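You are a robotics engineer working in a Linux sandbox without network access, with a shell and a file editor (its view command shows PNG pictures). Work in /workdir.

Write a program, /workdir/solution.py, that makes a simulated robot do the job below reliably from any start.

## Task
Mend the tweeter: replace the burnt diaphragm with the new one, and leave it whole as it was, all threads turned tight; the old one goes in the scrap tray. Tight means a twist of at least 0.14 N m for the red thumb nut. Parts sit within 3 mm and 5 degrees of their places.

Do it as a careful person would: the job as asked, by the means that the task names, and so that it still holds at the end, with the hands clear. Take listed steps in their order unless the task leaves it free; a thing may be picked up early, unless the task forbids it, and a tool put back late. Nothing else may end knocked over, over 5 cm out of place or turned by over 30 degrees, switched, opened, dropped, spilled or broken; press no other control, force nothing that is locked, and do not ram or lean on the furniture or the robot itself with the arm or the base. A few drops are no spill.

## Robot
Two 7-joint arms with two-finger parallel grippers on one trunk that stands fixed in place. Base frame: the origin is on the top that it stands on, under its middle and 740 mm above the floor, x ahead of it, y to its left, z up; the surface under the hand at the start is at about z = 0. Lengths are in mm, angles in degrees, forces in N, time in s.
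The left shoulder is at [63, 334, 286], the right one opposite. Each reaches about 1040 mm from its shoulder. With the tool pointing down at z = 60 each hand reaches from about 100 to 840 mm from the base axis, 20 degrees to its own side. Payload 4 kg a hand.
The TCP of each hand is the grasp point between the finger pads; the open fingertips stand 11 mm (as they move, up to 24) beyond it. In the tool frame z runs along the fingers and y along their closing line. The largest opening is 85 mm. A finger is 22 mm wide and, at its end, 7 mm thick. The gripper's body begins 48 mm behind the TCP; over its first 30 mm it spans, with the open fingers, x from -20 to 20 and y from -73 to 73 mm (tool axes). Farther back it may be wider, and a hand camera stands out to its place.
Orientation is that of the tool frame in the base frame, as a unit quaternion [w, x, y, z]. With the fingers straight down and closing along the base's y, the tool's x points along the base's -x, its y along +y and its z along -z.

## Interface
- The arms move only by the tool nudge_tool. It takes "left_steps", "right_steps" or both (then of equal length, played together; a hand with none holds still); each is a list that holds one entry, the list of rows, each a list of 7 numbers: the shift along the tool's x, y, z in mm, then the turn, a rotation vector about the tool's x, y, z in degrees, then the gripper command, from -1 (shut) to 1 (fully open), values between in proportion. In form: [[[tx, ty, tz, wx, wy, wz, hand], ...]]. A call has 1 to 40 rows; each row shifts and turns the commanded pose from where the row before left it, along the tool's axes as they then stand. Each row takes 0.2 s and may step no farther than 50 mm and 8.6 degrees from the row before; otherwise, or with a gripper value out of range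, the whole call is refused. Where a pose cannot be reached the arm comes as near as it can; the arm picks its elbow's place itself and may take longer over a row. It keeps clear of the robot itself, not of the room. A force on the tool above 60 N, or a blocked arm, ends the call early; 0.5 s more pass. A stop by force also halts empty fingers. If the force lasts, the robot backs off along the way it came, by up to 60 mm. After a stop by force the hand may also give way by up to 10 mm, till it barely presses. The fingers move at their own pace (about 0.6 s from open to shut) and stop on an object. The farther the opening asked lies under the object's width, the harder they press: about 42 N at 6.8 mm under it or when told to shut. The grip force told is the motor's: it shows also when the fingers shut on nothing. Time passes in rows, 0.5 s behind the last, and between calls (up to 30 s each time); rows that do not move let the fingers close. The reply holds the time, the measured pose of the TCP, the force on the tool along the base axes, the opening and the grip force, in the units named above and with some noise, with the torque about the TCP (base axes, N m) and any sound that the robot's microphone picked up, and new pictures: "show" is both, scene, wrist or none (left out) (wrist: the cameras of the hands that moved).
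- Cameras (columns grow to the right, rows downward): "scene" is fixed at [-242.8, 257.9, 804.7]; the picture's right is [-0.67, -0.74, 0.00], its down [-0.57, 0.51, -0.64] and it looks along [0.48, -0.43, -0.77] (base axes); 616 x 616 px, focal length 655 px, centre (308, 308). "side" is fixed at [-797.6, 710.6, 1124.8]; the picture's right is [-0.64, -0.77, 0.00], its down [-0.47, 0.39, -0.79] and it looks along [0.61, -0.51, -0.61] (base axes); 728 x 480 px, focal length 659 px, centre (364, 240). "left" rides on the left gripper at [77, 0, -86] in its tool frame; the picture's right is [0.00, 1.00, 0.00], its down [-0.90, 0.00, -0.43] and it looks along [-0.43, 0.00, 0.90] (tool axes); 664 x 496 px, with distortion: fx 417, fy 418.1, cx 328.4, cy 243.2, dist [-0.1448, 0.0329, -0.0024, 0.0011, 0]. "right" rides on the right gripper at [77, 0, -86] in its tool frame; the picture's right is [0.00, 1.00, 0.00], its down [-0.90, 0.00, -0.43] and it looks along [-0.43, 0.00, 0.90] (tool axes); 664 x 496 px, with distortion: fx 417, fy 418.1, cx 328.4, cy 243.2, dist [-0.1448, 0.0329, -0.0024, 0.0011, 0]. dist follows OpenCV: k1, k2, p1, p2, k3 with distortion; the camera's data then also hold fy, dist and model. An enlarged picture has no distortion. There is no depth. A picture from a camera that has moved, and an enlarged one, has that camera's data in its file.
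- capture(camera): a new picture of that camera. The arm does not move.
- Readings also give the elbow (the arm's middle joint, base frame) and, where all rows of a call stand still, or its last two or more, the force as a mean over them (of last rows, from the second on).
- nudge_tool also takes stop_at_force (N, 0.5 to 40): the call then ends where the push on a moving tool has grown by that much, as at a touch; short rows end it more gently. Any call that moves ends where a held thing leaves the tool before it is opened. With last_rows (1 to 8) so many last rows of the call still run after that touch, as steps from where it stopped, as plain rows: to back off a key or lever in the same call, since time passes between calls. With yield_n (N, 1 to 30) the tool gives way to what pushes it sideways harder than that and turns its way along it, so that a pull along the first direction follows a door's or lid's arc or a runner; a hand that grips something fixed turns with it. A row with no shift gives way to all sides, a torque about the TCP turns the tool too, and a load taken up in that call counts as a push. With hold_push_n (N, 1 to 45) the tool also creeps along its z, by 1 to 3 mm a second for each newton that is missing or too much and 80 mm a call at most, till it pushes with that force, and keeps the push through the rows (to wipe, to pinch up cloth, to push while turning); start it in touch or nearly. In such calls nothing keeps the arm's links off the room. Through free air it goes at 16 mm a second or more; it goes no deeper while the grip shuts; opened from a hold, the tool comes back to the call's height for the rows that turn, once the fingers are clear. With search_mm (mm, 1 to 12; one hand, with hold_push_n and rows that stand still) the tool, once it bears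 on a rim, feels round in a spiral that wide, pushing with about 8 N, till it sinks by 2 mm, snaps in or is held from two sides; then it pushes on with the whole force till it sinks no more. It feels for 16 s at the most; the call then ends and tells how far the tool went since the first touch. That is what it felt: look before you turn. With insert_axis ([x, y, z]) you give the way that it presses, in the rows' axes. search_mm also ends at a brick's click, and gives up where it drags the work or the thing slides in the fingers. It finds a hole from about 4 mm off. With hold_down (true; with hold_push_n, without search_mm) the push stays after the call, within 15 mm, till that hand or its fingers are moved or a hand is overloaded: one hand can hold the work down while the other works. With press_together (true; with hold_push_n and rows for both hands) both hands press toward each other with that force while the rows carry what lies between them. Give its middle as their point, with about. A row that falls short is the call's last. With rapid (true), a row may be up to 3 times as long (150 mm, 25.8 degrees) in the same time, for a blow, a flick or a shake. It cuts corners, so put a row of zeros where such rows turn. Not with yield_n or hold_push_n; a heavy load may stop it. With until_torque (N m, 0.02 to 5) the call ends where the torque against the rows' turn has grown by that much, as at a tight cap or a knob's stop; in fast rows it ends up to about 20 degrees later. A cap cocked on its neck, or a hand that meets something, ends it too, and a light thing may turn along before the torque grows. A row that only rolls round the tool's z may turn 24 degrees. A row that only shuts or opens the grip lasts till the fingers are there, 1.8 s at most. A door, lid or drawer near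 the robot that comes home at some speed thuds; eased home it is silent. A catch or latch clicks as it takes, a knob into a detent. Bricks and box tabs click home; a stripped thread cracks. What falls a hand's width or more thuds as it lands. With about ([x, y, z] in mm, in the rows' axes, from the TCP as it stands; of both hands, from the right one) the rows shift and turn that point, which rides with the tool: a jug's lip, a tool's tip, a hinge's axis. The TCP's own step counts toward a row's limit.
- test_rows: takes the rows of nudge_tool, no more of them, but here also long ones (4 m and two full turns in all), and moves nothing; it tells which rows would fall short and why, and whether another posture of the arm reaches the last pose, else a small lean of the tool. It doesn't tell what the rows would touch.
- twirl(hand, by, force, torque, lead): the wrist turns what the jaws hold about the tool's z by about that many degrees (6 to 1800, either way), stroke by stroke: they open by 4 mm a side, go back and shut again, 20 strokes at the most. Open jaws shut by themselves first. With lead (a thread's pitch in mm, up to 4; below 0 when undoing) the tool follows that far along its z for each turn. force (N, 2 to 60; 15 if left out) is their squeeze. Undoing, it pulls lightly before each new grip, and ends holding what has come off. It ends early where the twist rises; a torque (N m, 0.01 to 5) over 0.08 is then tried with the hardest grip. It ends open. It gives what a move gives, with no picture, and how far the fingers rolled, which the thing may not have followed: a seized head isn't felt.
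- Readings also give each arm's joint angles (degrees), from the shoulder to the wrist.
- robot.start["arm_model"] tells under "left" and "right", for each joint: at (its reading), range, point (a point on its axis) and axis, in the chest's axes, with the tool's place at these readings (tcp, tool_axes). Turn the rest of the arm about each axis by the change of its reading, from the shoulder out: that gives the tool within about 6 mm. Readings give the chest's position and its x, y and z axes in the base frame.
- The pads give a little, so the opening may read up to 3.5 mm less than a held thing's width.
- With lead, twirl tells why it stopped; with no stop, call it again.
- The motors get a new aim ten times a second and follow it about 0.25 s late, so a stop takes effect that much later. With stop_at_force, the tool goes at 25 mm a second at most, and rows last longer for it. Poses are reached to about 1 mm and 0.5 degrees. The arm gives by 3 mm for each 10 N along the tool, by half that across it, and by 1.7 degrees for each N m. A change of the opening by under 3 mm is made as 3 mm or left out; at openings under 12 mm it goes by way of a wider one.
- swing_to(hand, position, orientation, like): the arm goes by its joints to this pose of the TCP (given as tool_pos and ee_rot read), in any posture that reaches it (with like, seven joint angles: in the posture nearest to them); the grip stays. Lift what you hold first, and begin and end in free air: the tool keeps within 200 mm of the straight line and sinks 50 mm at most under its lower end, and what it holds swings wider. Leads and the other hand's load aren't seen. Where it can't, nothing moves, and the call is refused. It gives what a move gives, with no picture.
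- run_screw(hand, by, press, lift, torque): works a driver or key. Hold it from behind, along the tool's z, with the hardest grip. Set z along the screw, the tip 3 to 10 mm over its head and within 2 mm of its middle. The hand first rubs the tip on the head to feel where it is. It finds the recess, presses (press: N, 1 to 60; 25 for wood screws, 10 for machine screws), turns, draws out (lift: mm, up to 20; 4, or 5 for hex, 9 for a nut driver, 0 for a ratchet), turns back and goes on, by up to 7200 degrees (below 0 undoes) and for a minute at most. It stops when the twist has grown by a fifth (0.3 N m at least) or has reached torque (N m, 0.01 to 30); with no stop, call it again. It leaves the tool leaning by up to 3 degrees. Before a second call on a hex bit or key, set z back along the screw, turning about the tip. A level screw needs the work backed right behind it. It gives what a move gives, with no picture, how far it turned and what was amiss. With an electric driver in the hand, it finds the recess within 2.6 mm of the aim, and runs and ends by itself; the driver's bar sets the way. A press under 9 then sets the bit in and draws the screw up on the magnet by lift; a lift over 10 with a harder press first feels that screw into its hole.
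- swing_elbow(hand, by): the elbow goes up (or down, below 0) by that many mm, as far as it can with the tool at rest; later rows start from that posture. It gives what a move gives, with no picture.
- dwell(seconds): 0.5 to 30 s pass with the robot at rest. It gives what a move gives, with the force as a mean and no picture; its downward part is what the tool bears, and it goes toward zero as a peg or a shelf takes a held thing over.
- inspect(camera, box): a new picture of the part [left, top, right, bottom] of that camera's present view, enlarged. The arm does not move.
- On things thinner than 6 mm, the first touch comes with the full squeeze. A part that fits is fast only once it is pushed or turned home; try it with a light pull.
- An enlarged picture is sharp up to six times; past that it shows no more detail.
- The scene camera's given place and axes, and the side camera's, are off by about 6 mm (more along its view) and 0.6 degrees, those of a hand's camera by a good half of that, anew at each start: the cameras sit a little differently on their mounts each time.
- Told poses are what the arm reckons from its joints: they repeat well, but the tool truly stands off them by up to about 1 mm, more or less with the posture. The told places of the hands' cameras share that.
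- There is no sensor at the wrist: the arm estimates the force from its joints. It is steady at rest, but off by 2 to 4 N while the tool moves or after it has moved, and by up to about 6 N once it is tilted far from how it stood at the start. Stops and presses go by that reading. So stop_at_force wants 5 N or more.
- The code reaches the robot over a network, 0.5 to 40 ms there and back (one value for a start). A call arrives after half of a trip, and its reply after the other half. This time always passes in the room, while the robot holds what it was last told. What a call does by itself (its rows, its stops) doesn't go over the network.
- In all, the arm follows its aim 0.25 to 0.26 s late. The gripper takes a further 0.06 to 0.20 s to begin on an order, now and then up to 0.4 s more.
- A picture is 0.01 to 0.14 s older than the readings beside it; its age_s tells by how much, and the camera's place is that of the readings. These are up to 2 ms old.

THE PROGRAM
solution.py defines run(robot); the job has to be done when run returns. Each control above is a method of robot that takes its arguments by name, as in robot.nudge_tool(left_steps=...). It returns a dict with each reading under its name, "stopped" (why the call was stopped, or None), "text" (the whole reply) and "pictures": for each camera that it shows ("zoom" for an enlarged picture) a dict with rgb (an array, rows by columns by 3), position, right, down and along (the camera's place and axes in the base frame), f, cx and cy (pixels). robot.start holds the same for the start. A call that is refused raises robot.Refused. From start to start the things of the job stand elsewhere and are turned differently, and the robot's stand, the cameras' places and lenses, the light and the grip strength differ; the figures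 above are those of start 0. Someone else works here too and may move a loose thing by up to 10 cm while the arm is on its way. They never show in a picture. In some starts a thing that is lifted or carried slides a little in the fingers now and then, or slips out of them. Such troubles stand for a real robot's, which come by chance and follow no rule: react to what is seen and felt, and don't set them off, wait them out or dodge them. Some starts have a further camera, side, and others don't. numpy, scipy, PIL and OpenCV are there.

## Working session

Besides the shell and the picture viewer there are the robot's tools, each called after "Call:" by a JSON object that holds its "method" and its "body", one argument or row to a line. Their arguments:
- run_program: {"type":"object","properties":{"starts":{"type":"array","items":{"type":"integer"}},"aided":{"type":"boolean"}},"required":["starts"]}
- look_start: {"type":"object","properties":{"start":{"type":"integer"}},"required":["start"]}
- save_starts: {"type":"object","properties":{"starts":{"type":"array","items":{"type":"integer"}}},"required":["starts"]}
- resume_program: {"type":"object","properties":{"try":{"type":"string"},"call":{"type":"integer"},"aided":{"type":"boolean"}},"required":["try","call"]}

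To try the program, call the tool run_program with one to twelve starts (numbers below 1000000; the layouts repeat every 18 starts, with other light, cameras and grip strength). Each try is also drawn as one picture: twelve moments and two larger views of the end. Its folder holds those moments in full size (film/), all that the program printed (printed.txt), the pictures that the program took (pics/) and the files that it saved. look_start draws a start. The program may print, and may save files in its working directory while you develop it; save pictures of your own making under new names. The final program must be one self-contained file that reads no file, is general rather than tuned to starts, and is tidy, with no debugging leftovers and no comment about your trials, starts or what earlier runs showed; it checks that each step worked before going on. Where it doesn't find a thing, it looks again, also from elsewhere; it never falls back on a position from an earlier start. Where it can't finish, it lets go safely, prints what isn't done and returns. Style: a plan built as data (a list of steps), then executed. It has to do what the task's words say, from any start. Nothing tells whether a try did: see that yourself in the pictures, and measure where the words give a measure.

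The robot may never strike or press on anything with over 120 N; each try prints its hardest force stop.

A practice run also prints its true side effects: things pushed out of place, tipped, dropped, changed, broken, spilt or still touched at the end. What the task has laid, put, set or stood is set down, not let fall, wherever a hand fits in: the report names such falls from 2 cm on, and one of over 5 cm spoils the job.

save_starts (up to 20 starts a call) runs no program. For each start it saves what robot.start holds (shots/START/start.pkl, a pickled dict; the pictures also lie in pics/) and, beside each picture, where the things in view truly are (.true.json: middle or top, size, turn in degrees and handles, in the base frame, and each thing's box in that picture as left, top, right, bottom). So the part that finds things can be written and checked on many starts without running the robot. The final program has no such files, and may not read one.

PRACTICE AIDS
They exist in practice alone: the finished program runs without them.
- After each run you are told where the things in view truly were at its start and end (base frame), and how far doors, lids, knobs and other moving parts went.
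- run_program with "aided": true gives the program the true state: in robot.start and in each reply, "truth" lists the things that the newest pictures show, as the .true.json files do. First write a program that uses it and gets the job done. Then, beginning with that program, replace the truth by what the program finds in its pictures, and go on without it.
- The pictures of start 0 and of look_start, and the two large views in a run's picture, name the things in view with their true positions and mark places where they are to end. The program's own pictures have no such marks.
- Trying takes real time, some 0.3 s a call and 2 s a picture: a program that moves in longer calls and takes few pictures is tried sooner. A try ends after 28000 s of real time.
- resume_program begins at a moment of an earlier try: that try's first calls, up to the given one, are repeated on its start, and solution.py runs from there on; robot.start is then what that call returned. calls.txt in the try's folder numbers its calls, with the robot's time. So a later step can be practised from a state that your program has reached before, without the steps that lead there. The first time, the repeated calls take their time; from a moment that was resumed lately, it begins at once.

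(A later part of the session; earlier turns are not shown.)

Call:
{"method": "run_program", "body": {
  "starts": [36,37,38,39,40,41,43,45,46,47,50,52],
  "aided": true
}}

```text
start 36: the program ran to its end; ended at 946 s after 514 calls; force stops 0; side effects: none; picture: runs/012_start36/film.png
truly, at the start (base frame, mm): tweeter magnet middle [172.0, -103.0, 43.0], turned -114.0 degrees; new diaphragm middle [213.0, -371.0, 18.0], turned -137.0 degrees; tweeter cover middle [172.0, -103.0, 75.0], turned -114.0 degrees; red thumb nut middle [153.0, -147.0, 85.0], turned -114.0 degrees; red thumb nut middle [192.0, -58.0, 85.0], turned -114.0 degrees; scrap tray top [205.0, 139.0, 4.0], turned -117.0 degrees; tweeter leaflet middle [476.0, -6.0, 133.0], turned -78.0 degrees; spares board middle [230.0, -302.0, 4.0], turned -80.0 degrees; teal t-shirt middle [381.0, -582.0, 48.0], its own corners (two of the hem, then the upper outer ends) [[373.0, -488.0, 7.0], [400.0, -592.0, 6.0], [252.0, -501.0, 16.0], [440.0, -513.0, 5.0]], the middle of its top edge [349.0, -692.0, 9.0], 12% lying open; cable reeler supply drum middle [980.0, 130.0, 290.0], turned to 0.0 degrees (shut 0.0, open 360.0)
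truly, at the end (base frame, mm): tweeter magnet middle [172.0, -103.0, 43.0], turned -114.0 degrees; new diaphragm middle [173.0, -104.0, 60.0], turned -159.0 degrees; tweeter cover middle [172.0, -104.0, 75.0], turned -114.0 degrees; red thumb nut middle [152.0, -148.0, 85.0], turned 98.0 degrees; red thumb nut middle [193.0, -59.0, 85.0], turned 74.0 degrees; burnt diaphragm middle [210.0, 122.0, 14.0], turned -167.0 degrees; scrap tray top [205.0, 139.0, 4.0], turned -117.0 degrees; scrap tray middle [205.0, 139.0, 15.0], turned -117.0 degrees; blue shorts middle [103.0, -593.0, 90.0], its own corners (two of the hem, then the upper outer ends) [[123.0, -549.0, 67.0], [-26.0, -567.0, 25.0], [-7.0, -662.0, 33.0], [136.0, -669.0, 24.0]], the middle of its top edge [35.0, -605.0, 40.0], 18% lying open; tweeter leaflet middle [476.0, -6.0, 133.0], turned -78.0 degrees; spares board middle [230.0, -302.0, 4.0], turned -80.0 degrees; beige shorts middle [101.0, -583.0, 30.0], its own corners (two of the hem, then the upper outer ends) [[109.0, -538.0, 5.0], [-22.0, -548.0, 5.0], [-20.0, -652.0, 9.0], [129.0, -677.0, 6.0]], the middle of its top edge [23.0, -604.0, 5.0], 18% lying open; teal t-shirt middle [381.0, -582.0, 48.0], its own corners (two of the hem, then the upper outer ends) [[373.0, -488.0, 7.0], [400.0, -592.0, 6.0], [252.0, -501.0, 16.0], [440.0, -513.0, 5.0]], the middle of its top edge [349.0, -692.0, 9.0], 12% lying open
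truly, parts that move: cable reeler supply drum turns from 0 (shut) to 360 (open) degrees: 0 at the start, 0 to 0 on the way, 0 at the end
92     found [213.0, -372.0, 17.0] tilt 0 
398   DROPPED burnt diaphragm at [171.0, -103.0, 101.0]
406     found [172.0, -104.0, 58.0] tilt 0 seated
490   DROPPED clamp ring at [255.0, 5.0, 58.0]
497     found [249.0, 9.0, 6.0] tilt 0 
525     land 5.17
535     land 5.26
568   DROPPED cover at [269.0, -151.0, 84.0]
576     found [273.0, -143.0, 25.0] tilt 8 
946 The tweeter is mended.
sim 946 wall 1718 cpu 95 calls 514

start 37: the program ran to its end; ended at 1619 s after 2145 calls; force stops 0; side effects: cd cover on the floor; picture: runs/012_start37/film.png
truly, at the start (base frame, mm): tweeter magnet middle [371.0, -168.0, 43.0], turned -30.0 degrees; new diaphragm middle [605.0, -75.0, 18.0], turned -95.0 degrees; tweeter cover middle [371.0, -168.0, 75.0], turned -30.0 degrees; red thumb nut middle [414.0, -192.0, 85.0], turned -30.0 degrees; red thumb nut middle [329.0, -143.0, 85.0], turned -30.0 degrees; scrap tray top [136.0, -124.0, 4.0], turned -17.0 degrees; tweeter leaflet middle [355.0, 141.0, 133.0], turned 15.0 degrees; spares board middle [574.0, -109.0, 4.0], turned -3.0 degrees
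truly, at the end (base frame, mm): tweeter magnet middle [371.0, -168.0, 43.0], turned -31.0 degrees; new diaphragm middle [371.0, -167.0, 59.0], turned 179.0 degrees; clamp ring middle [369.0, -172.0, 70.0], turned 64.0 degrees; tweeter cover middle [-10.0, -484.0, -721.0], turned -172.0 degrees; red thumb nut middle [376.0, -60.0, 7.0], turned 86.0 degrees; red thumb nut middle [465.0, -125.0, 7.0], turned 43.0 degrees; burnt diaphragm middle [135.0, -123.0, 14.0], turned 71.0 degrees; scrap tray top [136.0, -124.0, 4.0], turned -17.0 degrees; cable reeler supply drum middle [170.0, 630.0, 290.0], turned to 0.0 degrees (shut 0.0, open 360.0); cable reeler crank middle [606.0, 630.0, 302.0], turned to 0.0 degrees (shut 0.0, open 360.0); tweeter leaflet middle [325.0, 264.0, 133.0], turned -14.0 degrees
truly, parts that move: cable reeler supply drum turns from 0 (shut) to 360 (open) degrees: 0 at the start, 0 to 0 on the way, 0 at the end; cable reeler crank turns from 0 (shut) to 360 (open) degrees: 0 at the start, 0 to 0 on the way, 0 at the end
57     found [604.0, -75.0, 16.0] tilt 0 
167   DROPPED first nut at [465.0, -125.0, 51.0]
175     found [464.0, -126.0, 6.0] tilt 0 
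324   DROPPED clamp ring at [423.0, -214.0, 105.0]
351     found [571.0, -229.0, 6.0] tilt 0 
393   the new diaphragm slipped out of the fingers
420     found [547.0, -119.0, 15.0] tilt 0 
441   DROPPED new diaphragm at [371.0, -168.0, 151.0]
450     found [371.0, -167.0, 58.0] tilt 0 seated
536   DROPPED cover at [340.0, -220.0, 171.0]
1422   the cover is nowhere to be seen
1494   the cover is nowhere to be seen
1534   the cover is nowhere to be seen
1572   the cover is nowhere to be seen
1612   the cover is nowhere to be seen
1619 Not done: put the cover back; screw the first nut tight; screw the second nut tight; see that the burnt diaphragm is still in the tray; draw the hand back.
sim 1619 wall 4126 cpu 770 calls 2145

start 38: the program ran to its end; ended at 1267 s after 712 calls; force stops 0; side effects: none; picture: runs/012_start38/film.png
truly, at the start (base frame, mm): tweeter magnet middle [396.0, -60.0, 43.0], turned -59.0 degrees; new diaphragm middle [635.0, -45.0, 18.0], turned 85.0 degrees; tweeter cover middle [396.0, -60.0, 75.0], turned -59.0 degrees; red thumb nut middle [422.0, -102.0, 85.0], turned -59.0 degrees; red thumb nut middle [370.0, -18.0, 85.0], turned -59.0 degrees; scrap tray top [176.0, -116.0, 4.0], turned -20.0 degrees; tweeter leaflet middle [449.0, 158.0, 133.0], turned -4.0 degrees; spares board middle [688.0, -59.0, 4.0], turned 0.0 degrees; scrap tray middle [176.0, -116.0, 15.0], turned -20.0 degrees
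truly, at the end (base frame, mm): tweeter magnet middle [395.0, -60.0, 43.0], turned -58.0 degrees; new diaphragm middle [396.0, -60.0, 60.0], turned -43.0 degrees; tweeter cover middle [396.0, -61.0, 75.0], turned -59.0 degrees; red thumb nut middle [360.0, -126.0, 7.0], turned -65.0 degrees; red thumb nut middle [370.0, -19.0, 85.0], turned 68.0 degrees; burnt diaphragm middle [189.0, -107.0, 14.0], turned -118.0 degrees; scrap tray top [176.0, -116.0, 4.0], turned -20.0 degrees; scrap tray middle [176.0, -116.0, 15.0], turned -20.0 degrees; cable reeler supply drum middle [220.0, 630.0, 290.0], turned to 0.0 degrees (shut 0.0, open 360.0); tweeter leaflet middle [449.0, 158.0, 133.0], turned -4.0 degrees; spares board middle [688.0, -59.0, 4.0], turned 0.0 degrees
truly, parts that move: cable reeler supply drum turns from 0 (shut) to 360 (open) degrees: 0 at the start, 0 to 0 on the way, 0 at the end
lt 179 
856   the second nut can't be made out
866     found [359.0, -127.0, 6.0] tilt 179 
882     found [359.0, -127.0, 6.0] tilt 180 
897     found [359.0, -127.0, 6.0] tilt 179 
913     found [359.0, -127.0, 6.0] tilt 179 
929     found [359.0, -126.0, 6.0] tilt 179 
938   the second nut can't be made out
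947     found [360.0, -127.0, 6.0] tilt 180 
962     found [359.0, -127.0, 6.0] tilt 179 
978     found [359.0, -126.0, 6.0] tilt 178 
994     found [359.0, -127.0, 7.0] tilt 179 
1010     found [359.0, -127.0, 6.0] tilt 179 
1019   the second nut can't be made out
1028     found [359.0, -127.0, 6.0] tilt 179 
1044     found [359.0, -127.0, 6.0] tilt 179 
1060     found [359.0, -127.0, 7.0] tilt 179 
1076     found [359.0, -127.0, 6.0] tilt 179 
1092     found [359.0, -127.0, 6.0] tilt 179 
1101   the second nut can't be made out
1110     found [359.0, -127.0, 7.0] tilt 178 
1126     found [359.0, -127.0, 6.0] tilt 179 
1142     found [359.0, -127.0, 6.0] tilt 179 
1158     found [359.0, -126.0, 6.0] tilt 179 
1174     found [359.0, -127.0, 6.0] tilt 179 
1184   the second nut can't be made out
1193     found [359.0, -127.0, 6.0] tilt 179 
1208     found [359.0, -126.0, 6.0] tilt 180 
1224     found [359.0, -127.0, 6.0] tilt 179 
1240     found [359.0, -126.0, 6.0] tilt 178 
1256     found [359.0, -127.0, 7.0] tilt 178 
1264   the second nut can't be made out
1267 Not done: screw the second nut tight; see that the burnt diaphragm is still in the tray; draw the hand back.
sim 1267 wall 2155 cpu 217 calls 712

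start 39: the program ran to its end; ended at 4421 s after 1256 calls; force stops 1, the hardest at 76 N; side effects: horn motor leaflet is still touched; picture: runs/012_start39/film.png
truly, at the start (base frame, mm): tweeter magnet middle [409.0, -186.0, 43.0], turned 9.0 degrees; new diaphragm middle [568.0, -106.0, 18.0], turned -143.0 degrees; tweeter cover middle [409.0, -186.0, 75.0], turned 9.0 degrees; red thumb nut middle [458.0, -179.0, 85.0], turned 9.0 degrees; red thumb nut middle [361.0, -194.0, 85.0], turned 9.0 degrees; scrap tray top [146.0, -101.0, 4.0], turned 10.0 degrees; spares board middle [623.0, -132.0, 4.0], turned 5.0 degrees; tweeter leaflet middle [338.0, 135.0, 133.0], turned 1.0 degrees; teal t-shirt middle [882.0, 30.0, 48.0], its own corners (two of the hem, then the upper outer ends) [[788.0, 22.0, 7.0], [892.0, 49.0, 6.0], [801.0, -99.0, 16.0], [813.0, 90.0, 5.0]], the middle of its top edge [992.0, -2.0, 9.0], 12% lying open; flight case left latch middle [788.0, -667.0, -25.0], turned to 0.0 degrees (shut 0.0, open 70.0)
truly, at the end (base frame, mm): tweeter magnet middle [409.0, -186.0, 43.0], turned 9.0 degrees; new diaphragm middle [410.0, -186.0, 60.0], turned -157.0 degrees; clamp ring middle [409.0, -186.0, 68.0], turned -6.0 degrees; tweeter cover middle [609.0, -175.0, 31.0], turned 86.0 degrees; red thumb nut middle [510.0, -206.0, 7.0], turned 83.0 degrees; red thumb nut middle [466.0, -97.0, 7.0], turned 95.0 degrees; burnt diaphragm middle [143.0, -87.0, 14.0], turned 71.0 degrees; scrap tray top [146.0, -101.0, 4.0], turned 10.0 degrees; tweeter leaflet middle [379.0, 342.0, 146.0], turned 5.0 degrees
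truly, parts that move: flight case left latch turns from 0 (shut) to 70 (open) degrees: 0 at the start, 0 to 0 on the way, 0 at the end
55     found [568.0, -105.0, 16.0] tilt 0 
290   DROPPED cover at [477.0, -303.0, 80.0]
298     found [476.0, -300.0, 18.0] tilt 0 
339   DROPPED clamp ring at [396.0, -90.0, 91.0]
347     found [380.0, -74.0, 6.0] tilt 0 
389   DROPPED new diaphragm at [520.0, -129.0, 63.0]
396     found [525.0, -127.0, 8.0] tilt 0 
447   DROPPED clamp ring at [411.0, -186.0, 171.0]
455     found [412.0, -185.0, 70.0] tilt 6 
481     land 3.16
491     land 4.16
494   the clamp ring has turned between the fingers
552   DROPPED cover at [419.0, -246.0, 172.0]
592     found [452.0, -383.0, 19.0] tilt 180 
624   the fingers met something on their way to the cover
1974   the cover is nowhere to be seen
2742   the cover is nowhere to be seen
3656   the cover is nowhere to be seen
4018     found [644.0, -46.0, -6.0] tilt 89 
4419   the right arm did not get there: stopped in row 36 (right hand): the force on the tool passed its limit at 76 N (the readings are from after the stop); the commanded pose is now the measured one
4421 Not done: put the cover back; screw the first nut tight; screw the second nut tight; see that the burnt diaphragm is still in the tray; draw the hand back.
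sim 4421 wall 7956 cpu 2771 calls 1256

start 40: the program ran to its end; ended at 1073 s after 570 calls; force stops 3, the hardest at 83 N; side effects: none; picture: runs/012_start40/film.png
truly, at the start (base frame, mm): tweeter magnet middle [212.0, -113.0, 43.0], turned -36.0 degrees; new diaphragm middle [309.0, -390.0, 18.0], turned -112.0 degrees; tweeter cover middle [212.0, -113.0, 75.0], turned -36.0 degrees; red thumb nut middle [252.0, -142.0, 85.0], turned -36.0 degrees; red thumb nut middle [173.0, -84.0, 85.0], turned -36.0 degrees; scrap tray top [267.0, 125.0, 4.0], turned -104.0 degrees; tweeter leaflet middle [522.0, -132.0, 133.0], turned -90.0 degrees; spares board middle [277.0, -361.0, 4.0], turned -70.0 degrees; scrap tray middle [267.0, 125.0, 15.0], turned -104.0 degrees; teal t-shirt middle [380.0, -582.0, 48.0], its own corners (two of the hem, then the upper outer ends) [[372.0, -488.0, 7.0], [400.0, -592.0, 6.0], [251.0, -501.0, 16.0], [440.0, -513.0, 5.0]], the middle of its top edge [348.0, -692.0, 9.0], 12% lying open; cable reeler supply drum middle [980.0, 130.0, 290.0], turned to 0.0 degrees (shut 0.0, open 360.0)
truly, at the end (base frame, mm): tweeter magnet middle [212.0, -113.0, 43.0], turned -36.0 degrees; new diaphragm middle [211.0, -113.0, 60.0], turned -82.0 degrees; tweeter cover middle [311.0, -54.0, 19.0], turned 52.0 degrees; red thumb nut middle [231.0, -217.0, 7.0], turned 41.0 degrees; red thumb nut middle [313.0, -136.0, 7.0], turned 76.0 degrees; burnt diaphragm middle [231.0, 148.0, 14.0], turned 33.0 degrees; scrap tray top [233.0, 151.0, 4.0], turned -98.0 degrees; tweeter leaflet middle [282.0, 78.0, 66.0], turned -81.0 degrees; scrap tray middle [233.0, 151.0, 15.0], turned -98.0 degrees; spares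 board middle [277.0, -361.0, 4.0], turned -70.0 degrees; teal t-shirt middle [381.0, -582.0, 48.0], its own corners (two of the hem, then the upper outer ends) [[372.0, -488.0, 7.0], [400.0, -592.0, 6.0], [251.0, -501.0, 16.0], [440.0, -513.0, 5.0]], the middle of its top edge [348.0, -692.0, 9.0], 12% lying open
truly, parts that move: cable reeler supply drum turns from 0 (shut) to 360 (open) degrees: 0 at the start, 0 to 0 on the way, 0 at the end; cable reeler crank turns from 0 (shut) to 360 (open) degrees: 0 at the start, 0 to 0 on the way, 0 at the end
, 74.0] tilt 0 seated
350     found [338.0, -46.0, 18.0] tilt 0 
408   DROPPED burnt diaphragm at [225.0, -55.0, 105.0]
416     found [224.0, -69.0, 68.0] tilt 23 
439   the jaws did not close on the burnt diaphragm
448     found [215.0, -77.0, 55.0] tilt 28 
475     found [214.0, -76.0, 57.0] tilt 23 
521   DROPPED new diaphragm at [286.0, -242.0, 52.0]
529     found [278.0, -253.0, 8.0] tilt 0 
583   DROPPED clamp ring at [200.0, -106.0, 171.0]
651     found [72.0, -174.0, 5.0] tilt 179 
707     found [409.0, 144.0, 28.0] tilt 90 
729   the clamp ring found no rest there
737   the clamp ring found no rest there
757     found [587.0, 156.0, 6.0] tilt 0 
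781   the seat of the clamp ring is not where it was
1062   the left arm did not get there: stopped in row 12 (left hand): the force on the tool passed its limit at 83 N (the readings are from after the stop); the commanded pose is now the measured one
1067   the left arm did not get there: stopped in row 13 (left hand): the force on the tool passed its limit at 68 N (the readings are from after the stop); the commanded pose is now the measured one
1071   the left arm did not get there: stopped in row 8 (left hand): the force on the tool passed its limit at 73 N (the readings are from after the stop); the commanded pose is now the measured one
1073 Not done: put the clamp ring back; put the cover back; screw the first nut tight; screw the second nut tight; see that the burnt diaphragm is still in the tray; draw the hand back.
sim 1073 wall 2021 cpu 221 calls 570

start 41: the program ran to its end; ended at 1063 s after 555 calls; force stops 0; side effects: cd burnt was dropped, not set down; picture: runs/012_start41/film.png
truly, at the start (base frame, mm): tweeter magnet middle [457.0, -64.0, 43.0], turned -73.0 degrees; new diaphragm middle [660.0, -24.0, 15.0], turned 118.0 degrees; tweeter cover middle [457.0, -64.0, 75.0], turned -73.0 degrees; red thumb nut middle [472.0, -111.0, 85.0], turned -73.0 degrees; red thumb nut middle [442.0, -17.0, 85.0], turned -73.0 degrees; scrap tray top [167.0, -122.0, 4.0], turned -29.0 degrees; tweeter leaflet middle [367.0, 190.0, 133.0], turned -7.0 degrees; spares board middle [654.0, -109.0, 4.0], turned 9.0 degrees
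truly, at the end (base frame, mm): tweeter magnet middle [457.0, -64.0, 43.0], turned -73.0 degrees; new diaphragm middle [457.0, -64.0, 59.0], turned -163.0 degrees; tweeter cover middle [458.0, -64.0, 75.0], turned -73.0 degrees; red thumb nut middle [472.0, -111.0, 85.0], turned 142.0 degrees; red thumb nut middle [442.0, -17.0, 85.0], turned 116.0 degrees; burnt diaphragm middle [166.0, -127.0, 14.0], turned -116.0 degrees; scrap tray top [167.0, -121.0, 4.0], turned -29.0 degrees; cable reeler supply drum middle [220.0, 630.0, 290.0], turned to 0.0 degrees (shut 0.0, open 360.0); tweeter leaflet middle [367.0, 190.0, 133.0], turned -7.0 degrees; cable reeler crank middle [656.0, 630.0, 302.0], turned to 0.0 degrees (shut 0.0, open 360.0); scrap tray middle [167.0, -121.0, 15.0], turned -29.0 degrees; spares board middle [654.0, -109.0, 4.0], turned 9.0 degrees
truly, parts that move: cable reeler supply drum turns from 0 (shut) to 360 (open) degrees: 0 at the start, 0 to 0 on the way, 0 at the end; cable reeler crank turns from 0 (shut) to 360 (open) degrees: 0 at the start, 0 to 0 on the way, 0 at the end
56     found [659.0, -25.0, 13.0] tilt 14 
163   DROPPED first nut at [414.0, -45.0, 122.0]
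185     found [371.0, -6.0, 6.0] tilt 0 
306   DROPPED cover at [457.0, -64.0, 111.0]
313     found [455.0, -65.0, 74.0] tilt 0 seated
389   DROPPED burnt diaphragm at [167.0, -121.0, 159.0]
396     found [166.0, -128.0, 12.0] tilt 0 
458   DROPPED clamp ring at [439.0, -88.0, 112.0]
483     found [364.0, -176.0, 5.0] tilt 180 
523     found [359.0, -187.0, 28.0] tilt 90 
556     found [364.0, -179.0, 6.0] tilt 0 
643   DROPPED first nut at [441.0, -16.0, 119.0]
664     found [346.0, 20.0, 6.0] tilt 179 
694     found [445.0, -205.0, 11.0] tilt 90 
725     found [517.0, -196.0, 6.0] tilt 0 
1063 The tweeter is mended.
sim 1063 wall 2038 cpu 117 calls 555

start 43: the program ran to its end; ended at 1006 s after 697 calls; force stops 2, the hardest at 79 N; side effects: crew shorts2 was pushed out of place; crew tee2 is still touched; picture: runs/012_start43/film.png
truly, at the start (base frame, mm): tweeter magnet middle [173.0, -149.0, 43.0], turned -80.0 degrees; new diaphragm middle [190.0, -396.0, 14.0], turned -16.0 degrees; tweeter cover middle [173.0, -149.0, 75.0], turned -80.0 degrees; red thumb nut middle [182.0, -197.0, 85.0], turned -80.0 degrees; red thumb nut middle [165.0, -100.0, 85.0], turned -80.0 degrees; scrap tray top [264.0, 143.0, 4.0], turned -101.0 degrees; tweeter leaflet middle [557.0, -77.0, 133.0], turned -102.0 degrees; teal t-shirt middle [381.0, -582.0, 48.0], its own corners (two of the hem, then the upper outer ends) [[373.0, -488.0, 7.0], [400.0, -592.0, 6.0], [252.0, -501.0, 16.0], [440.0, -513.0, 5.0]], the middle of its top edge [349.0, -692.0, 9.0], 12% lying open; spares board middle [264.0, -332.0, 4.0], turned -94.0 degrees; scrap tray middle [264.0, 143.0, 15.0], turned -101.0 degrees; blue shorts middle [103.0, -593.0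, 90.0], its own corners (two of the hem, then the upper outer ends) [[123.0, -549.0, 67.0], [-26.0, -567.0, 25.0], [-7.0, -662.0, 33.0], [136.0, -669.0, 24.0]], the middle of its top edge [35.0, -605.0, 40.0], 18% lying open
truly, at the end (base frame, mm): tweeter magnet middle [173.0, -149.0, 43.0], turned -80.0 degrees; new diaphragm middle [176.0, -163.0, 70.0], turned -9.0 degrees; clamp ring middle [286.0, -19.0, 6.0], turned -57.0 degrees; tweeter cover middle [312.0, -108.0, 19.0], turned -150.0 degrees; red thumb nut middle [214.0, -45.0, 7.0], turned 9.0 degrees; red thumb nut middle [258.0, -215.0, 7.0], turned 5.0 degrees; burnt diaphragm middle [264.0, 141.0, 14.0], turned -42.0 degrees; scrap tray top [264.0, 143.0, 4.0], turned -101.0 degrees; blue shorts middle [22.0, -616.0, 62.0], its own corners (two of the hem, then the upper outer ends) [[116.0, -542.0, 67.0], [-39.0, -574.0, 14.0], [-12.0, -657.0, 20.0], [122.0, -688.0, 16.0]], the middle of its top edge [39.0, -610.0, 25.0], 17% lying open; orange t-shirt middle [78.0, -814.0, 48.0], its own corners (two of the hem, then the upper outer ends) [[29.0, -913.0, 6.0], [48.0, -880.0, 5.0], [115.0, -911.0, 35.0], [98.0, -912.0, 7.0]], the middle of its top edge [107.0, -753.0, 72.0], 12% lying open; beige shorts middle [99.0, -580.0, 28.0], its own corners (two of the hem, then the upper outer ends) [[110.0, -538.0, 5.0], [-30.0, -552.0, 5.0], [-23.0, -653.0, 6.0], [130.0, -675.0, 6.0]], the middle of its top edge [21.0, -603.0, 5.0], 19% lying open; wash crate middle [218.0, -700.0, 25.0], turned -90.0 degrees; teal t-shirt middle [381.0, -582.0, 48.0], its own corners (two of the hem, then the upper outer ends) [[373.0, -488.0, 7.0], [400.0, -592.0, 6.0], [252.0, -501.0, 16.0], [440.0, -513.0, 5.0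]], the middle of its top edge [349.0, -692.0, 9.0], 12% lying open
truly, parts that move: cable reeler crank turns from 0 (shut) to 360 (open) degrees: 0 at the start, 0 to 0 on the way, 0 at the end; flight case left latch turns from 0 (shut) to 70 (open) degrees: 0 at the start, 0 to 0 on the way, 0 at the end
90     found [190.0, -395.0, 13.0] tilt 13 
111   DROPPED new diaphragm at [236.0, -277.0, 58.0]
134     found [238.0, -289.0, 16.0] tilt 0 
448   DROPPED new diaphragm at [169.0, -125.0, 105.0]
509   the left arm did not get there: stopped in row 21 (left hand): the force on the tool passed its limit at 79 N (the readings are from after the stop); the commanded pose is now the measured one
577   the right arm did not get there: stopped in row 31 (right hand): the force on the tool passed its limit at 64 N (the readings are from after the stop); the commanded pose is now the measured one
742   the new diaphragm is nowhere to be seen
891   the new diaphragm is nowhere to be seen
999   the new diaphragm is nowhere to be seen
1006 Not done: seat the new diaphragm; put the clamp ring back; put the cover back; screw the first nut tight; screw the second nut tight; see that the burnt diaphragm is still in the tray; draw the hand back.
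sim 1006 wall 3896 cpu 183 calls 697

start 45: the program ran to its end; ended at 3003 s after 923 calls; force stops 0; side effects: none; picture: runs/012_start45/film.png
truly, at the start (base frame, mm): tweeter magnet middle [197.0, -17.0, 43.0], turned -97.0 degrees; new diaphragm middle [239.0, -302.0, 18.0], turned 110.0 degrees; tweeter cover middle [197.0, -17.0, 75.0], turned -97.0 degrees; red thumb nut middle [191.0, -65.0, 85.0], turned -97.0 degrees; red thumb nut middle [203.0, 32.0, 85.0], turned -97.0 degrees; scrap tray top [202.0, 163.0, 4.0], turned -105.0 degrees; tweeter leaflet middle [536.0, 32.0, 133.0], turned -102.0 degrees; spares board middle [283.0, -274.0, 4.0], turned -79.0 degrees; scrap tray middle [202.0, 163.0, 15.0], turned -105.0 degrees
truly, at the end (base frame, mm): 
58     found [237.0, -303.0, 17.0] tilt 0 
169   DROPPED first nut at [257.0, -72.0, 81.0]
192     found [300.0, -115.0, 6.0] tilt 179 
340   DROPPED clamp ring at [294.0, -50.0, 79.0]
348     found [294.0, -50.0, 6.0] tilt 0 
390   DROPPED new diaphragm at [212.0, -139.0, 87.0]
398     found [208.0, -147.0, 12.0] tilt 7 
446   DROPPED clamp ring at [269.0, -43.0, 86.0]
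472     found [315.0, -75.0, 5.0] tilt 179 
510     found [362.0, 174.0, 29.0] tilt 90 
548     found [384.0, 185.0, 6.0] tilt 0 
606   DROPPED cover at [195.0, -14.0, 148.0]
645     found [176.0, -4.0, 71.0] tilt 161 
676   the fingers met something on their way to the cover
962     found [178.0, -3.0, 68.0] tilt 161 
1675   the cover is nowhere to be seen
1974     found [168.0, -4.0, 82.0] tilt 18 
2702   the cover is nowhere to be seen
2906     found [177.0, -3.0, 71.0] tilt 163 
2934   the fingers met something on their way to the cover
2973     found [177.0, -3.0, 70.0] tilt 163 
3001   the fingers met something on their way to the cover
3003 Not done: put the cover back; screw the first nut tight; screw the second nut tight; see that the burnt diaphragm is still in the tray; draw the hand back.
sim 3003 wall 5869 cpu 1686 calls 923

start 46: the program ran to its end; ended at 841 s after 447 calls; force stops 0; side effects: none; picture: runs/012_start46/film.png
truly, at the start (base frame, mm): tweeter magnet middle [213.0, -110.0, 43.0], turned -67.0 degrees; new diaphragm middle [328.0, -268.0, 15.0], turned 0.0 degrees; tweeter cover middle [213.0, -110.0, 75.0], turned -67.0 degrees; red thumb nut middle [232.0, -155.0, 85.0], turned -67.0 degrees; red thumb nut middle [195.0, -64.0, 85.0], turned -67.0 degrees; scrap tray top [277.0, 136.0, 4.0], turned -88.0 degrees; tweeter leaflet middle [560.0, -73.0, 133.0], turned -104.0 degrees; spares board middle [255.0, -307.0, 4.0], turned -79.0 degrees; teal t-shirt middle [381.0, -582.0, 48.0], its own corners (two of the hem, then the upper outer ends) [[373.0, -488.0, 7.0], [400.0, -592.0, 6.0], [252.0, -501.0, 16.0], [440.0, -513.0, 5.0]], the middle of its top edge [349.0, -692.0, 9.0], 12% lying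 open; scrap tray middle [277.0, 136.0, 15.0], turned -88.0 degrees
truly, at the end (base frame, mm): tweeter magnet middle [213.0, -110.0, 43.0], turned -67.0 degrees; new diaphragm middle [213.0, -110.0, 59.0], turned -2.0 degrees; tweeter cover middle [213.0, -110.0, 75.0], turned -67.0 degrees; red thumb nut middle [232.0, -155.0, 85.0], turned 156.0 degrees; red thumb nut middle [194.0, -65.0, 85.0], turned 108.0 degrees; burnt diaphragm middle [276.0, 134.0, 14.0], turned -40.0 degrees; scrap tray top [277.0, 136.0, 4.0], turned -88.0 degrees; blue shorts middle [103.0, -593.0, 90.0], its own corners (two of the hem, then the upper outer ends) [[123.0, -549.0, 67.0], [-26.0, -567.0, 25.0], [-7.0, -662.0, 33.0], [136.0, -669.0, 24.0]], the middle of its top edge [35.0, -605.0, 40.0], 18% lying open; scrap tray middle [277.0, 136.0, 15.0], turned -88.0 degrees; spares board middle [255.0, -307.0, 4.0], turned -79.0 degrees; beige shorts middle [101.0, -583.0, 30.0], its own corners (two of the hem, then the upper outer ends) [[109.0, -538.0, 5.0], [-22.0, -548.0, 5.0], [-20.0, -652.0, 9.0], [129.0, -677.0, 6.0]], the middle of its top edge [23.0, -604.0, 5.0], 18% lying open; teal t-shirt middle [381.0, -582.0, 48.0], its own corners (two of the hem, then the upper outer ends) [[373.0, -488.0, 7.0], [400.0, -592.0, 6.0], [252.0, -501.0, 16.0], [440.0, -513.0, 5.0]], the middle of its top edge [349.0, -692.0, 9.0], 12% lying open; tweeter leaflet middle [560.0, -73.0, 133.0], turned -104.0 degrees
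56     found [326.0, -268.0, 13.0] tilt 15 
284   DROPPED second nut at [225.0, -63.0, 103.0]
292     found [224.0, -73.0, 85.0] tilt 0 
348   DROPPED clamp ring at [251.0, -121.0, 105.0]
356     found [239.0, -115.0, 69.0] tilt 13 
682     found [305.0, -1.0, 6.0] tilt 0 
841 The tweeter is mended.
sim 841 wall 1507 cpu 65 calls 447

start 47: the program ran to its end; ended at 1246 s after 676 calls; force stops 0; side effects: cd nut1 on the floor; horn motor leaflet is still touched; picture: runs/012_start47/film.png
truly, at the start (base frame, mm): tweeter magnet middle [429.0, -95.0, 43.0], turned -59.0 degrees; new diaphragm middle [598.0, -71.0, 16.0], turned 10.0 degrees; tweeter cover middle [429.0, -95.0, 75.0], turned -59.0 degrees; red thumb nut middle [455.0, -137.0, 85.0], turned -59.0 degrees; red thumb nut middle [404.0, -53.0, 85.0], turned -59.0 degrees; scrap tray top [232.0, -83.0, 4.0], turned -2.0 degrees; tweeter leaflet middle [451.0, 162.0, 133.0], turned -18.0 degrees; spares board middle [653.0, -143.0, 4.0], turned -21.0 degrees; scrap tray middle [232.0, -83.0, 15.0], turned -2.0 degrees
truly, at the end (base frame, mm): tweeter magnet middle [427.0, -96.0, 43.0], turned -56.0 degrees; tweeter cover middle [427.0, -96.0, 75.0], turned -56.0 degrees; red thumb nut middle [400.0, -56.0, 85.0], turned -58.0 degrees; burnt diaphragm middle [231.0, -83.0, 14.0], turned -123.0 degrees; scrap tray top [232.0, -83.0, 4.0], turned -2.0 degrees; tweeter leaflet middle [516.0, 338.0, 138.0], turned 0.0 degrees; cable reeler supply drum middle [220.0, 630.0, 290.0], turned to -0.6 degrees (shut 0.0, open 360.0); scrap tray middle [232.0, -83.0, 15.0], turned -2.0 degrees
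truly, parts that move: cable reeler supply drum turns from 0 (shut) to 360 (open) degrees: 0 at the start, -0.8 to 0 on the way, -0.6 at the end
51     found [597.0, -71.0, 14.0] tilt 16 
278   DROPPED cover at [428.0, -96.0, 104.0]
285     found [428.0, -95.0, 75.0] tilt 0 seated
337   DROPPED clamp ring at [446.0, -85.0, 103.0]
347     found [443.0, -87.0, 69.0] tilt 16 
450   DROPPED clamp ring at [428.0, -96.0, 114.0]
460     found [431.0, -103.0, 70.0] tilt 11 
677   the first nut is not down in its seat
687     found [400.0, -55.0, 84.0] tilt 0 seated
937   DROPPED second nut at [445.0, -149.0, 118.0]
1030   the left arm did not get there: stopped in row 1 (left hand): the arm was blocked (upper arm on something outside); the commanded pose is now the measured one
1095   the right arm did not get there: stopped in row 13 (right hand): the arm was blocked (hand on something outside); the commanded pose is now the measured one
1145   the right arm did not get there: stopped in row 13 (right hand): the arm was blocked (hand on something outside); the commanded pose is now the measured one
1195   the right arm did not get there: stopped in row 12 (right hand): the arm was blocked (hand on something outside); the commanded pose is now the measured one
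1244   the right arm did not get there: stopped in row 12 (right hand): the arm was blocked (hand on something outside); the commanded pose is now the measured one
1246 Not done: screw the second nut tight; see that the burnt diaphragm is still in the tray; draw the hand back.
sim 1246 wall 2258 cpu 152 calls 676

start 50: the program ran to its end; ended at 1674 s after 873 calls; force stops 0; side effects: none; picture: runs/012_start50/film.png
truly, at the start (base frame, mm): tweeter magnet middle [177.0, -23.0, 43.0], turned -97.0 degrees; new diaphragm middle [286.0, -308.0, 18.0], turned 113.0 degrees; tweeter cover middle [177.0, -23.0, 75.0], turned -97.0 degrees; red thumb nut middle [171.0, -72.0, 85.0], turned -97.0 degrees; red thumb nut middle [183.0, 25.0, 85.0], turned -97.0 degrees; scrap tray top [251.0, 144.0, 4.0], turned -92.0 degrees; tweeter leaflet middle [520.0, -73.0, 133.0], turned -80.0 degrees; scrap tray middle [251.0, 144.0, 15.0], turned -92.0 degrees
truly, at the end (base frame, mm): tweeter magnet middle [174.0, -21.0, 43.0], turned -98.0 degrees; new diaphragm middle [174.0, -22.0, 59.0], turned -10.0 degrees; tweeter cover middle [174.0, -22.0, 75.0], turned -98.0 degrees; red thumb nut middle [167.0, -70.0, 85.0], turned -132.0 degrees; red thumb nut middle [181.0, 27.0, 85.0], turned 78.0 degrees; burnt diaphragm middle [249.0, 144.0, 14.0], turned -44.0 degrees; scrap tray top [250.0, 144.0, 4.0], turned -92.0 degrees; scrap tray middle [250.0, 144.0, 15.0], turned -92.0 degrees; blue shorts middle [103.0, -593.0, 90.0], its own corners (two of the hem, then the upper outer ends) [[123.0, -549.0, 67.0], [-26.0, -567.0, 25.0], [-7.0, -662.0, 33.0], [136.0, -669.0, 24.0]], the middle of its top edge [35.0, -605.0, 40.0], 18%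 lying open; beige shorts middle [101.0, -583.0, 30.0], its own corners (two of the hem, then the upper outer ends) [[109.0, -538.0, 5.0], [-22.0, -548.0, 5.0], [-20.0, -652.0, 9.0], [129.0, -677.0, 6.0]], the middle of its top edge [23.0, -604.0, 5.0], 18% lying open; teal t-shirt middle [381.0, -582.0, 48.0], its own corners (two of the hem, then the upper outer ends) [[373.0, -488.0, 7.0], [400.0, -592.0, 6.0], [252.0, -501.0, 16.0], [440.0, -513.0, 5.0]], the middle of its top edge [349.0, -692.0, 9.0], 12% lying open; tweeter leaflet middle [556.0, -58.0, 133.0], turned -89.0 degrees
56     found [285.0, -308.0, 16.0] tilt 0 
167   DROPPED first nut at [222.0, -117.0, 50.0]
175     found [222.0, -117.0, 6.0] tilt 0 
319   DROPPED clamp ring at [267.0, -13.0, 92.0]
346     found [360.0, -5.0, 5.0] tilt 180 
389   DROPPED new diaphragm at [176.0, -24.0, 166.0]
397     found [175.0, -23.0, 58.0] tilt 0 seated
468     found [335.0, -77.0, 5.0] tilt 179 
489   DROPPED clamp ring at [322.0, -20.0, 74.0]
499     found [323.0, -53.0, 5.0] tilt 180 
534     found [298.0, -6.0, 28.0] tilt 90 
560   the clamp ring found no rest there
579     found [479.0, 313.0, 6.0] tilt 0 
668   DROPPED first nut at [214.0, -85.0, 81.0]
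678     found [212.0, -92.0, 6.0] tilt 0 
850   the first nut is not down in its seat
860     found [182.0, 27.0, 85.0] tilt 0 seated
1167   DROPPED second nut at [240.0, -78.0, 70.0]
1175     found [237.0, -78.0, 6.0] tilt 0 
1369   the second nut is not down in its seat
1379     found [169.0, -69.0, 85.0] tilt 0 seated
1674 The tweeter is mended.
sim 1674 wall 3095 cpu 126 calls 873

start 52: the program ran to its end; ended at 3624 s after 1136 calls; force stops 0; side effects: none; picture: runs/012_start52/film.png
truly, at the start (base frame, mm): tweeter magnet middle [205.0, -34.0, 43.0], turned -123.0 degrees; new diaphragm middle [320.0, -255.0, 18.0], turned 53.0 degrees; tweeter cover middle [205.0, -34.0, 75.0], turned -123.0 degrees; red thumb nut middle [178.0, -75.0, 85.0], turned -123.0 degrees; red thumb nut middle [231.0, 8.0, 85.0], turned -123.0 degrees; scrap tray top [265.0, 170.0, 4.0], turned -92.0 degrees; tweeter leaflet middle [533.0, -101.0, 133.0], turned -73.0 degrees; scrap tray middle [265.0, 170.0, 15.0], turned -92.0 degrees; spares board middle [252.0, -284.0, 4.0], turned -102.0 degrees
truly, at the end (base frame, mm): tweeter magnet middle [203.0, -34.0, 43.0], turned -122.0 degrees; clamp ring middle [203.0, -34.0, 67.0], turned -107.0 degrees; tweeter cover middle [202.0, -35.0, 75.0], turned 58.0 degrees; red thumb nut middle [177.0, -75.0, 85.0], turned 100.0 degrees; red thumb nut middle [229.0, 8.0, 85.0], turned 50.0 degrees; burnt diaphragm middle [265.0, 169.0, 14.0], turned -39.0 degrees; scrap tray top [265.0, 170.0, 4.0], turned -92.0 degrees; scrap tray middle [265.0, 170.0, 15.0], turned -92.0 degrees; teal t-shirt middle [380.0, -582.0, 48.0], its own corners (two of the hem, then the upper outer ends) [[372.0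, -488.0, 7.0], [400.0, -592.0, 6.0], [251.0, -501.0, 16.0], [440.0, -513.0, 5.0]], the middle of its top edge [348.0, -692.0, 9.0], 12% lying open
56     found [319.0, -255.0, 16.0] tilt 0 
287   DROPPED cover at [202.0, -34.0, 96.0]
296     found [203.0, -34.0, 74.0] tilt 0 seated
344   DROPPED clamp ring at [225.0, -111.0, 83.0]
370     found [253.0, -168.0, 5.0] tilt 180 
416   DROPPED new diaphragm at [212.0, -51.0, 123.0]
424     found [216.0, -65.0, 66.0] tilt 5 
491     found [350.0, -160.0, 29.0] tilt 90 
529     found [348.0, -163.0, 6.0] tilt 0 
545   DROPPED clamp ring at [348.0, -162.0, 47.0]
553     found [350.0, -162.0, 6.0] tilt 0 
609   DROPPED cover at [204.0, -35.0, 147.0]
960     found [182.0, -26.0, 69.0] tilt 164 
989   the fingers met something on their way to the cover
2008   the cover is nowhere to be seen
2474     found [182.0, -24.0, 80.0] tilt 13 
3196     found [181.0, -22.0, 79.0] tilt 16 
3264     found [353.0, -33.0, 18.0] tilt 0 
3624 The tweeter is mended.
sim 3624 wall 6590 cpu 1909 calls 1136
```

```bash
cd /workdir; rm -rf bak/v3; cp -r src bak/v3; W=190 w/lg 012_start50 690 730 | head -24;  W=190 w/lg 012_start50 836 862; echo; W=190 w/lg 012_start47 515 545 | head; W=190 w/lg 012_start47 668 690
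```

```text
 694.1 #415 approach left [182.3 25. 142.1] twist -0 lean 0
 694.1 #420 ends (-85,160)
 700.4 #422 approach left [182.5 20.8 142.1] twist 160 lean 0
 700.4 #422 >check_grip [0.1,0.0,28.1] yaw -55.0 tilt 0.1 at [180.88,21.31,112.7] yaw 146.6 tilt 0.2
 700.4 #423 held NUT match 0.97
 700.4 #423 grip [0.85,-0.99,28.1] yaw -55.0 tilt 0.1 lean -0.1 at [179.87,22.02,112.7] yaw 146.6 tilt 0.2
 700.4 #423 TRUE red thumb nut [268.0,-81.0,7.0] -17.0 0 [0.0,13.0]
 700.4 #423 TRUE red thumb nut [181.0,22.0,119.0] 122.0 0 [113.0,126.0]
 700.4 #424 refine mate [176.18,-24.66,0.0] yaw 82.5 tilt 0.0 match 0.65
 700.4 #424 line_up [183.6,23.15,112.1] az 91.9
 700.4 #424 TRUE tweeter magnet [177.0,-23.0,43.0] -97.0 0 [0.0,86.0]
 700.4 #424 TRUE red thumb nut [268.0,-81.0,7.0] -17.0 0 [0.0,13.0]
 700.4 #424 TRUE red thumb nut [181.0,22.0,120.0] 122.0 0 [113.0,126.0]
 706.4 #430 lower 0.80
 706.4 #430 land 0.80
 715.3 #433 pull False
 840.9 #470 twirl l 0 [182.9,27.0,106.9] F [-1.3,0.7,-0.5] g 32.3 0.0 ['fingers rolled: 2.0','strokes: 2','stopped: the twist at the wrist rose to the torque asked for']
 842.0 #471 >check_seated first nut [182.59,23.92,78.2] yaw 82.5 tilt 0.0
 846.2 #473 approach left [178.6 34.8 178. ] twist -0 lean 0
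 850.5 #479 approach left [172.6 18.1 178. ] twist 102 lean 0
 850.5 #480 refine NUT [181.67,26.67,78.33] yaw 82.5 tilt 0.4 match 0.97
 850.5 #480 ** the first nut is not down in its seat
 852.0 #482 >pick_upright first nut
 852.0 #482 >reach_for first nut
 852.0 #482 >find first nut
 852.0 #482 >examine first nut [181.67,26.67,78.33] yaw 82.5 tilt 0.4
 856.2 #484 approach left [177.7 37.6 173. ] twist -0 lean 0
 860.4 #490 approach left [171.7 20.9 173. ] twist 102 lean 0
 860.4 #491 lying NUT from [181.7 26.7 86. ] [182.02,27.12,78.63] yaw -0.0 tilt 1.6 match 0.94
 860.4 #491 TRUE red thumb nut [268.0,-81.0,7.0] -17.0 0 [0.0,13.0]
 860.4 #491 TRUE red thumb nut [183.0,27.0,85.0] 82.0 0 [78.0,91.0]
 860.4 #491 ** found [182.0,27.0,85.0] tilt 0 seated

 527.3 #312 lower 0.32
 527.3 #312 land 0.32
 527.3 #312 let_go cover [428.26,-95.74,56.31] yaw -58.6 tilt 0.3
 529.4 #314 >check_seated cover [428.26,-95.74,56.31] yaw -58.6 tilt 0.3
 531.2 #316 approach right [ 420.1 -103. 179.3] twist 0 lean 0
 535.3 #319 approach right [ 437.4 -103.8 179.3] twist 101 lean 0
 535.3 #320 refine COVER [427.89,-95.8,56.49] yaw 121.4 tilt 0.2 match 0.81
 535.3 #320 TRUE tweeter cover [428.0,-95.0,75.0] -58.0 0 [56.0,94.0]
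 535.3 #320 ** 12. screw the first nut tight
 535.3 #320 >pick_upright first nut
 668.8 #374 twirl r 0 [400.8,-54.8,107.2] F [1.2,0.3,-0.5] g 32.5 0.1 ['fingers rolled: 2.0','strokes: 2','stopped: the twist at the wrist rose to the torque asked for']
 669.9 #375 >check_seated first nut [402.38,-54.35,78.2] yaw 121.3 tilt 0.0
 673.3 #377 approach right [394.3 -62.2 177.3] twist 0 lean 0
 677.4 #380 approach right [411.5 -61. 177.3] twist 101 lean 0
 677.4 #381 refine NUT [399.94,-54.77,77.6] yaw 121.3 tilt 0.6 match 0.96
 677.4 #381 ** the first nut is not down in its seat
 678.9 #383 >pick_upright first nut
 678.9 #383 >reach_for first nut
 678.9 #383 >find first nut
 678.9 #383 >examine first nut [399.94,-54.77,77.6] yaw 121.3 tilt 0.6
 683.1 #385 approach right [391.8 -62.6 172.3] twist 0 lean 0
 687.2 #388 approach right [409.1 -61.3 172.3] twist 101 lean 0
 687.2 #389 lying NUT from [399.9 -54.7 86. ] [400.01,-54.81,77.35] yaw -0.0 tilt 0.3 match 0.97
 687.2 #389 TRUE red thumb nut [404.0,-206.0,7.0] 8.0 0 [0.0,13.0]
 687.2 #389 TRUE red thumb nut [401.0,-55.0,85.0] 130.0 0 [78.0,91.0]
 687.2 #389 ** found [400.0,-55.0,84.0] tilt 0 seated
```

```bash
cd /workdir; W=150 w/lg 012_start47 545 670 all | grep -v "test\|TRUE" | awk 'NR<32 || NR>52' | cut -c1-150; grep "TRUE tweeter magnet" runs/012_start47/log.txt | sed 's/  */ /g' | cut -c1-80; grep "TRUE tweeter magnet" runs/012_start50/log.txt | sed 's/  */ /g' | cut -c1-80
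```

```text
 547.6 #329 nudge r 10 [402.7,-56.8,142.4] F [0.2,-2.2,-1.4] g 21.6 33.1 
 547.6 #329 approach right [403.3 -54.5 142.8] twist 0 lean 0
 547.6 #331 ends (-160,160)
 553.9 #333 nudge r 27 [407.5,-54.1,142.7] F [1.5,-1.4,2.2] g 21.6 32.7 
 553.9 #333 approach right [407.7 -52.9 142.8] twist 160 lean 0
 553.9 #333 >check_grip [0.35,0.0,28.8] yaw -72.3 tilt 0.0 at [407.09,-54.11,113.9] yaw -89.1 tilt 0.3
 553.9 #334 held NUT match 0.93
 553.9 #334 grip [2.19,-0.54,28.8] yaw -72.3 tilt 0.0 lean -0.0 at [405.52,-55.21,113.9] yaw -89.1 tilt 0.3
 553.9 #335 refine mate [427.85,-96.21,0.0] yaw 121.3 tilt 0.0 match 0.63
 553.9 #335 line_up [404.27,-53.14,112.8] az -161.3
 555.0 #336 nudge r 1 [403.8,-55.8,142.8] F [2.4,-0.7,0.7] g 21.6 32.5 
 556.5 #337 nudge r 5 [404.4,-52.5,126.3] F [2.2,-1.2,0.9] g 21.6 32.9 
 557.4 #338 nudge r 2 [405.1,-53.3,123.0] F [1.8,-0.3,1.1] g 21.6 32.9 
 558.1 #339 nudge r 1 [403.2,-53.2,118.5] F [2.3,-0.8,0.5] g 21.6 33.3 
 558.8 #340 nudge r 1 [404.3,-52.7,117.5] F [1.6,-0.9,0.2] g 21.6 32.5 
 559.9 #341 nudge r 5 [404.8,-53.7,113.8] F [3.1,-0.5,-1.6] g 21.3 31.5 TOUCH 
 559.9 #341 lower 1.00
 559.9 #341 land 1.00
 568.4 #342 nudge r 40 [402.3,-52.5,112.9] F [3.9,-0.2,-2.7] g 21.3 25.2 
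 569.3 #343 nudge r 2 [402.7,-52.6,112.9] F [3.4,-1.8,-1.7] g 21.3 25.5 
 570.0 #344 nudge r 1 [402.1,-52.7,113.0] F [4.7,0.2,-12.0] g 21.3 25.6 
 570.7 #345 nudge r 1 [402.1,-52.7,113.0] F [3.3,-1.4,-1.8] g 21.3 24.7 
 570.7 #345 pull False
 571.6 #346 nudge r 1 [401.8,-52.3,113.0] F [0.8,-0.5,1.1] g 30.5 0.1 
 572.4 #347 nudge r 1 [402.0,-56.5,114.0] F [1.0,0.2,1.3] g 30.5 0.0 
 573.0 #348 nudge r 1 [401.8,-56.5,113.8] F [0.9,0.2,1.0] g 30.5 0.0 
 578.3 #349 nudge r 14 [402.4,-56.1,114.2] F [1.1,-1.2,-0.2] g 30.5 0.0 
 579.4 #350 nudge r 1 [401.7,-55.3,113.7] F [0.5,1.2,0.4] g 22.1 32.7 
 584.2 #351 nudge r 15 [400.9,-54.6,111.6] F [-1.2,3.0,-1.1] g 22.1 32.3 
 585.4 #352 nudge r 1 [402.3,-56.0,112.6] F [-1.2,0.0,-1.3] g 30.8 0.1 
 590.3 #353 nudge r 14 [402.5,-56.2,112.6] F [0.2,-2.2,-0.5] g 30.8 0.1 
 669.9 #375 nudge r 3 [400.2,-54.5,152.4] F [0.4,-0.2,-3.3] g 32.5 0.0 
 669.9 #375 >check_seated first nut [402.38,-54.35,78.2] yaw 121.3 tilt 0.0
 411.0 #230 TRUE tweeter magnet [429.0, -95.0, 43.0] -58.0 0 [0.0, 86.0]
 447.5 #257 TRUE tweeter magnet [429.0, -95.0, 43.0] -58.0 0 [0.0, 86.0]
 480.0 #279 TRUE tweeter magnet [429.0, -95.0, 43.0] -58.0 0 [0.0, 86.0]
 513.3 #306 TRUE tweeter magnet [429.0, -95.0, 43.0] -58.0 0 [0.0, 86.0]
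 553.9 #335 TRUE tweeter magnet [429.0, -95.0, 43.0] -58.0 0 [0.0, 86.0]
 797.4 #437 TRUE tweeter magnet [428.0, -96.0, 43.0] -57.0 0 [0.0, 86.0]
 420.2 #232 TRUE tweeter magnet [177.0, -23.0, 43.0] -97.0 0 [0.0, 86.0]
 601.1 #342 TRUE tweeter magnet [177.0, -23.0, 43.0] -97.0 0 [0.0, 86.0]
 632.8 #369 TRUE tweeter magnet [177.0, -23.0, 43.0] -97.0 0 [0.0, 86.0]
 700.4 #424 TRUE tweeter magnet [177.0, -23.0, 43.0] -97.0 0 [0.0, 86.0]
 981.7 #557 TRUE tweeter magnet [177.0, -22.0, 43.0] -96.0 0 [0.0, 86.0]
1211.3 #663 TRUE tweeter magnet [177.0, -20.0, 43.0] -95.0 0 [0.0, 86.0]
1513.0 #806 TRUE tweeter magnet [175.0, -21.0, 43.0] -98.0 0 [0.0, 86.0]
```

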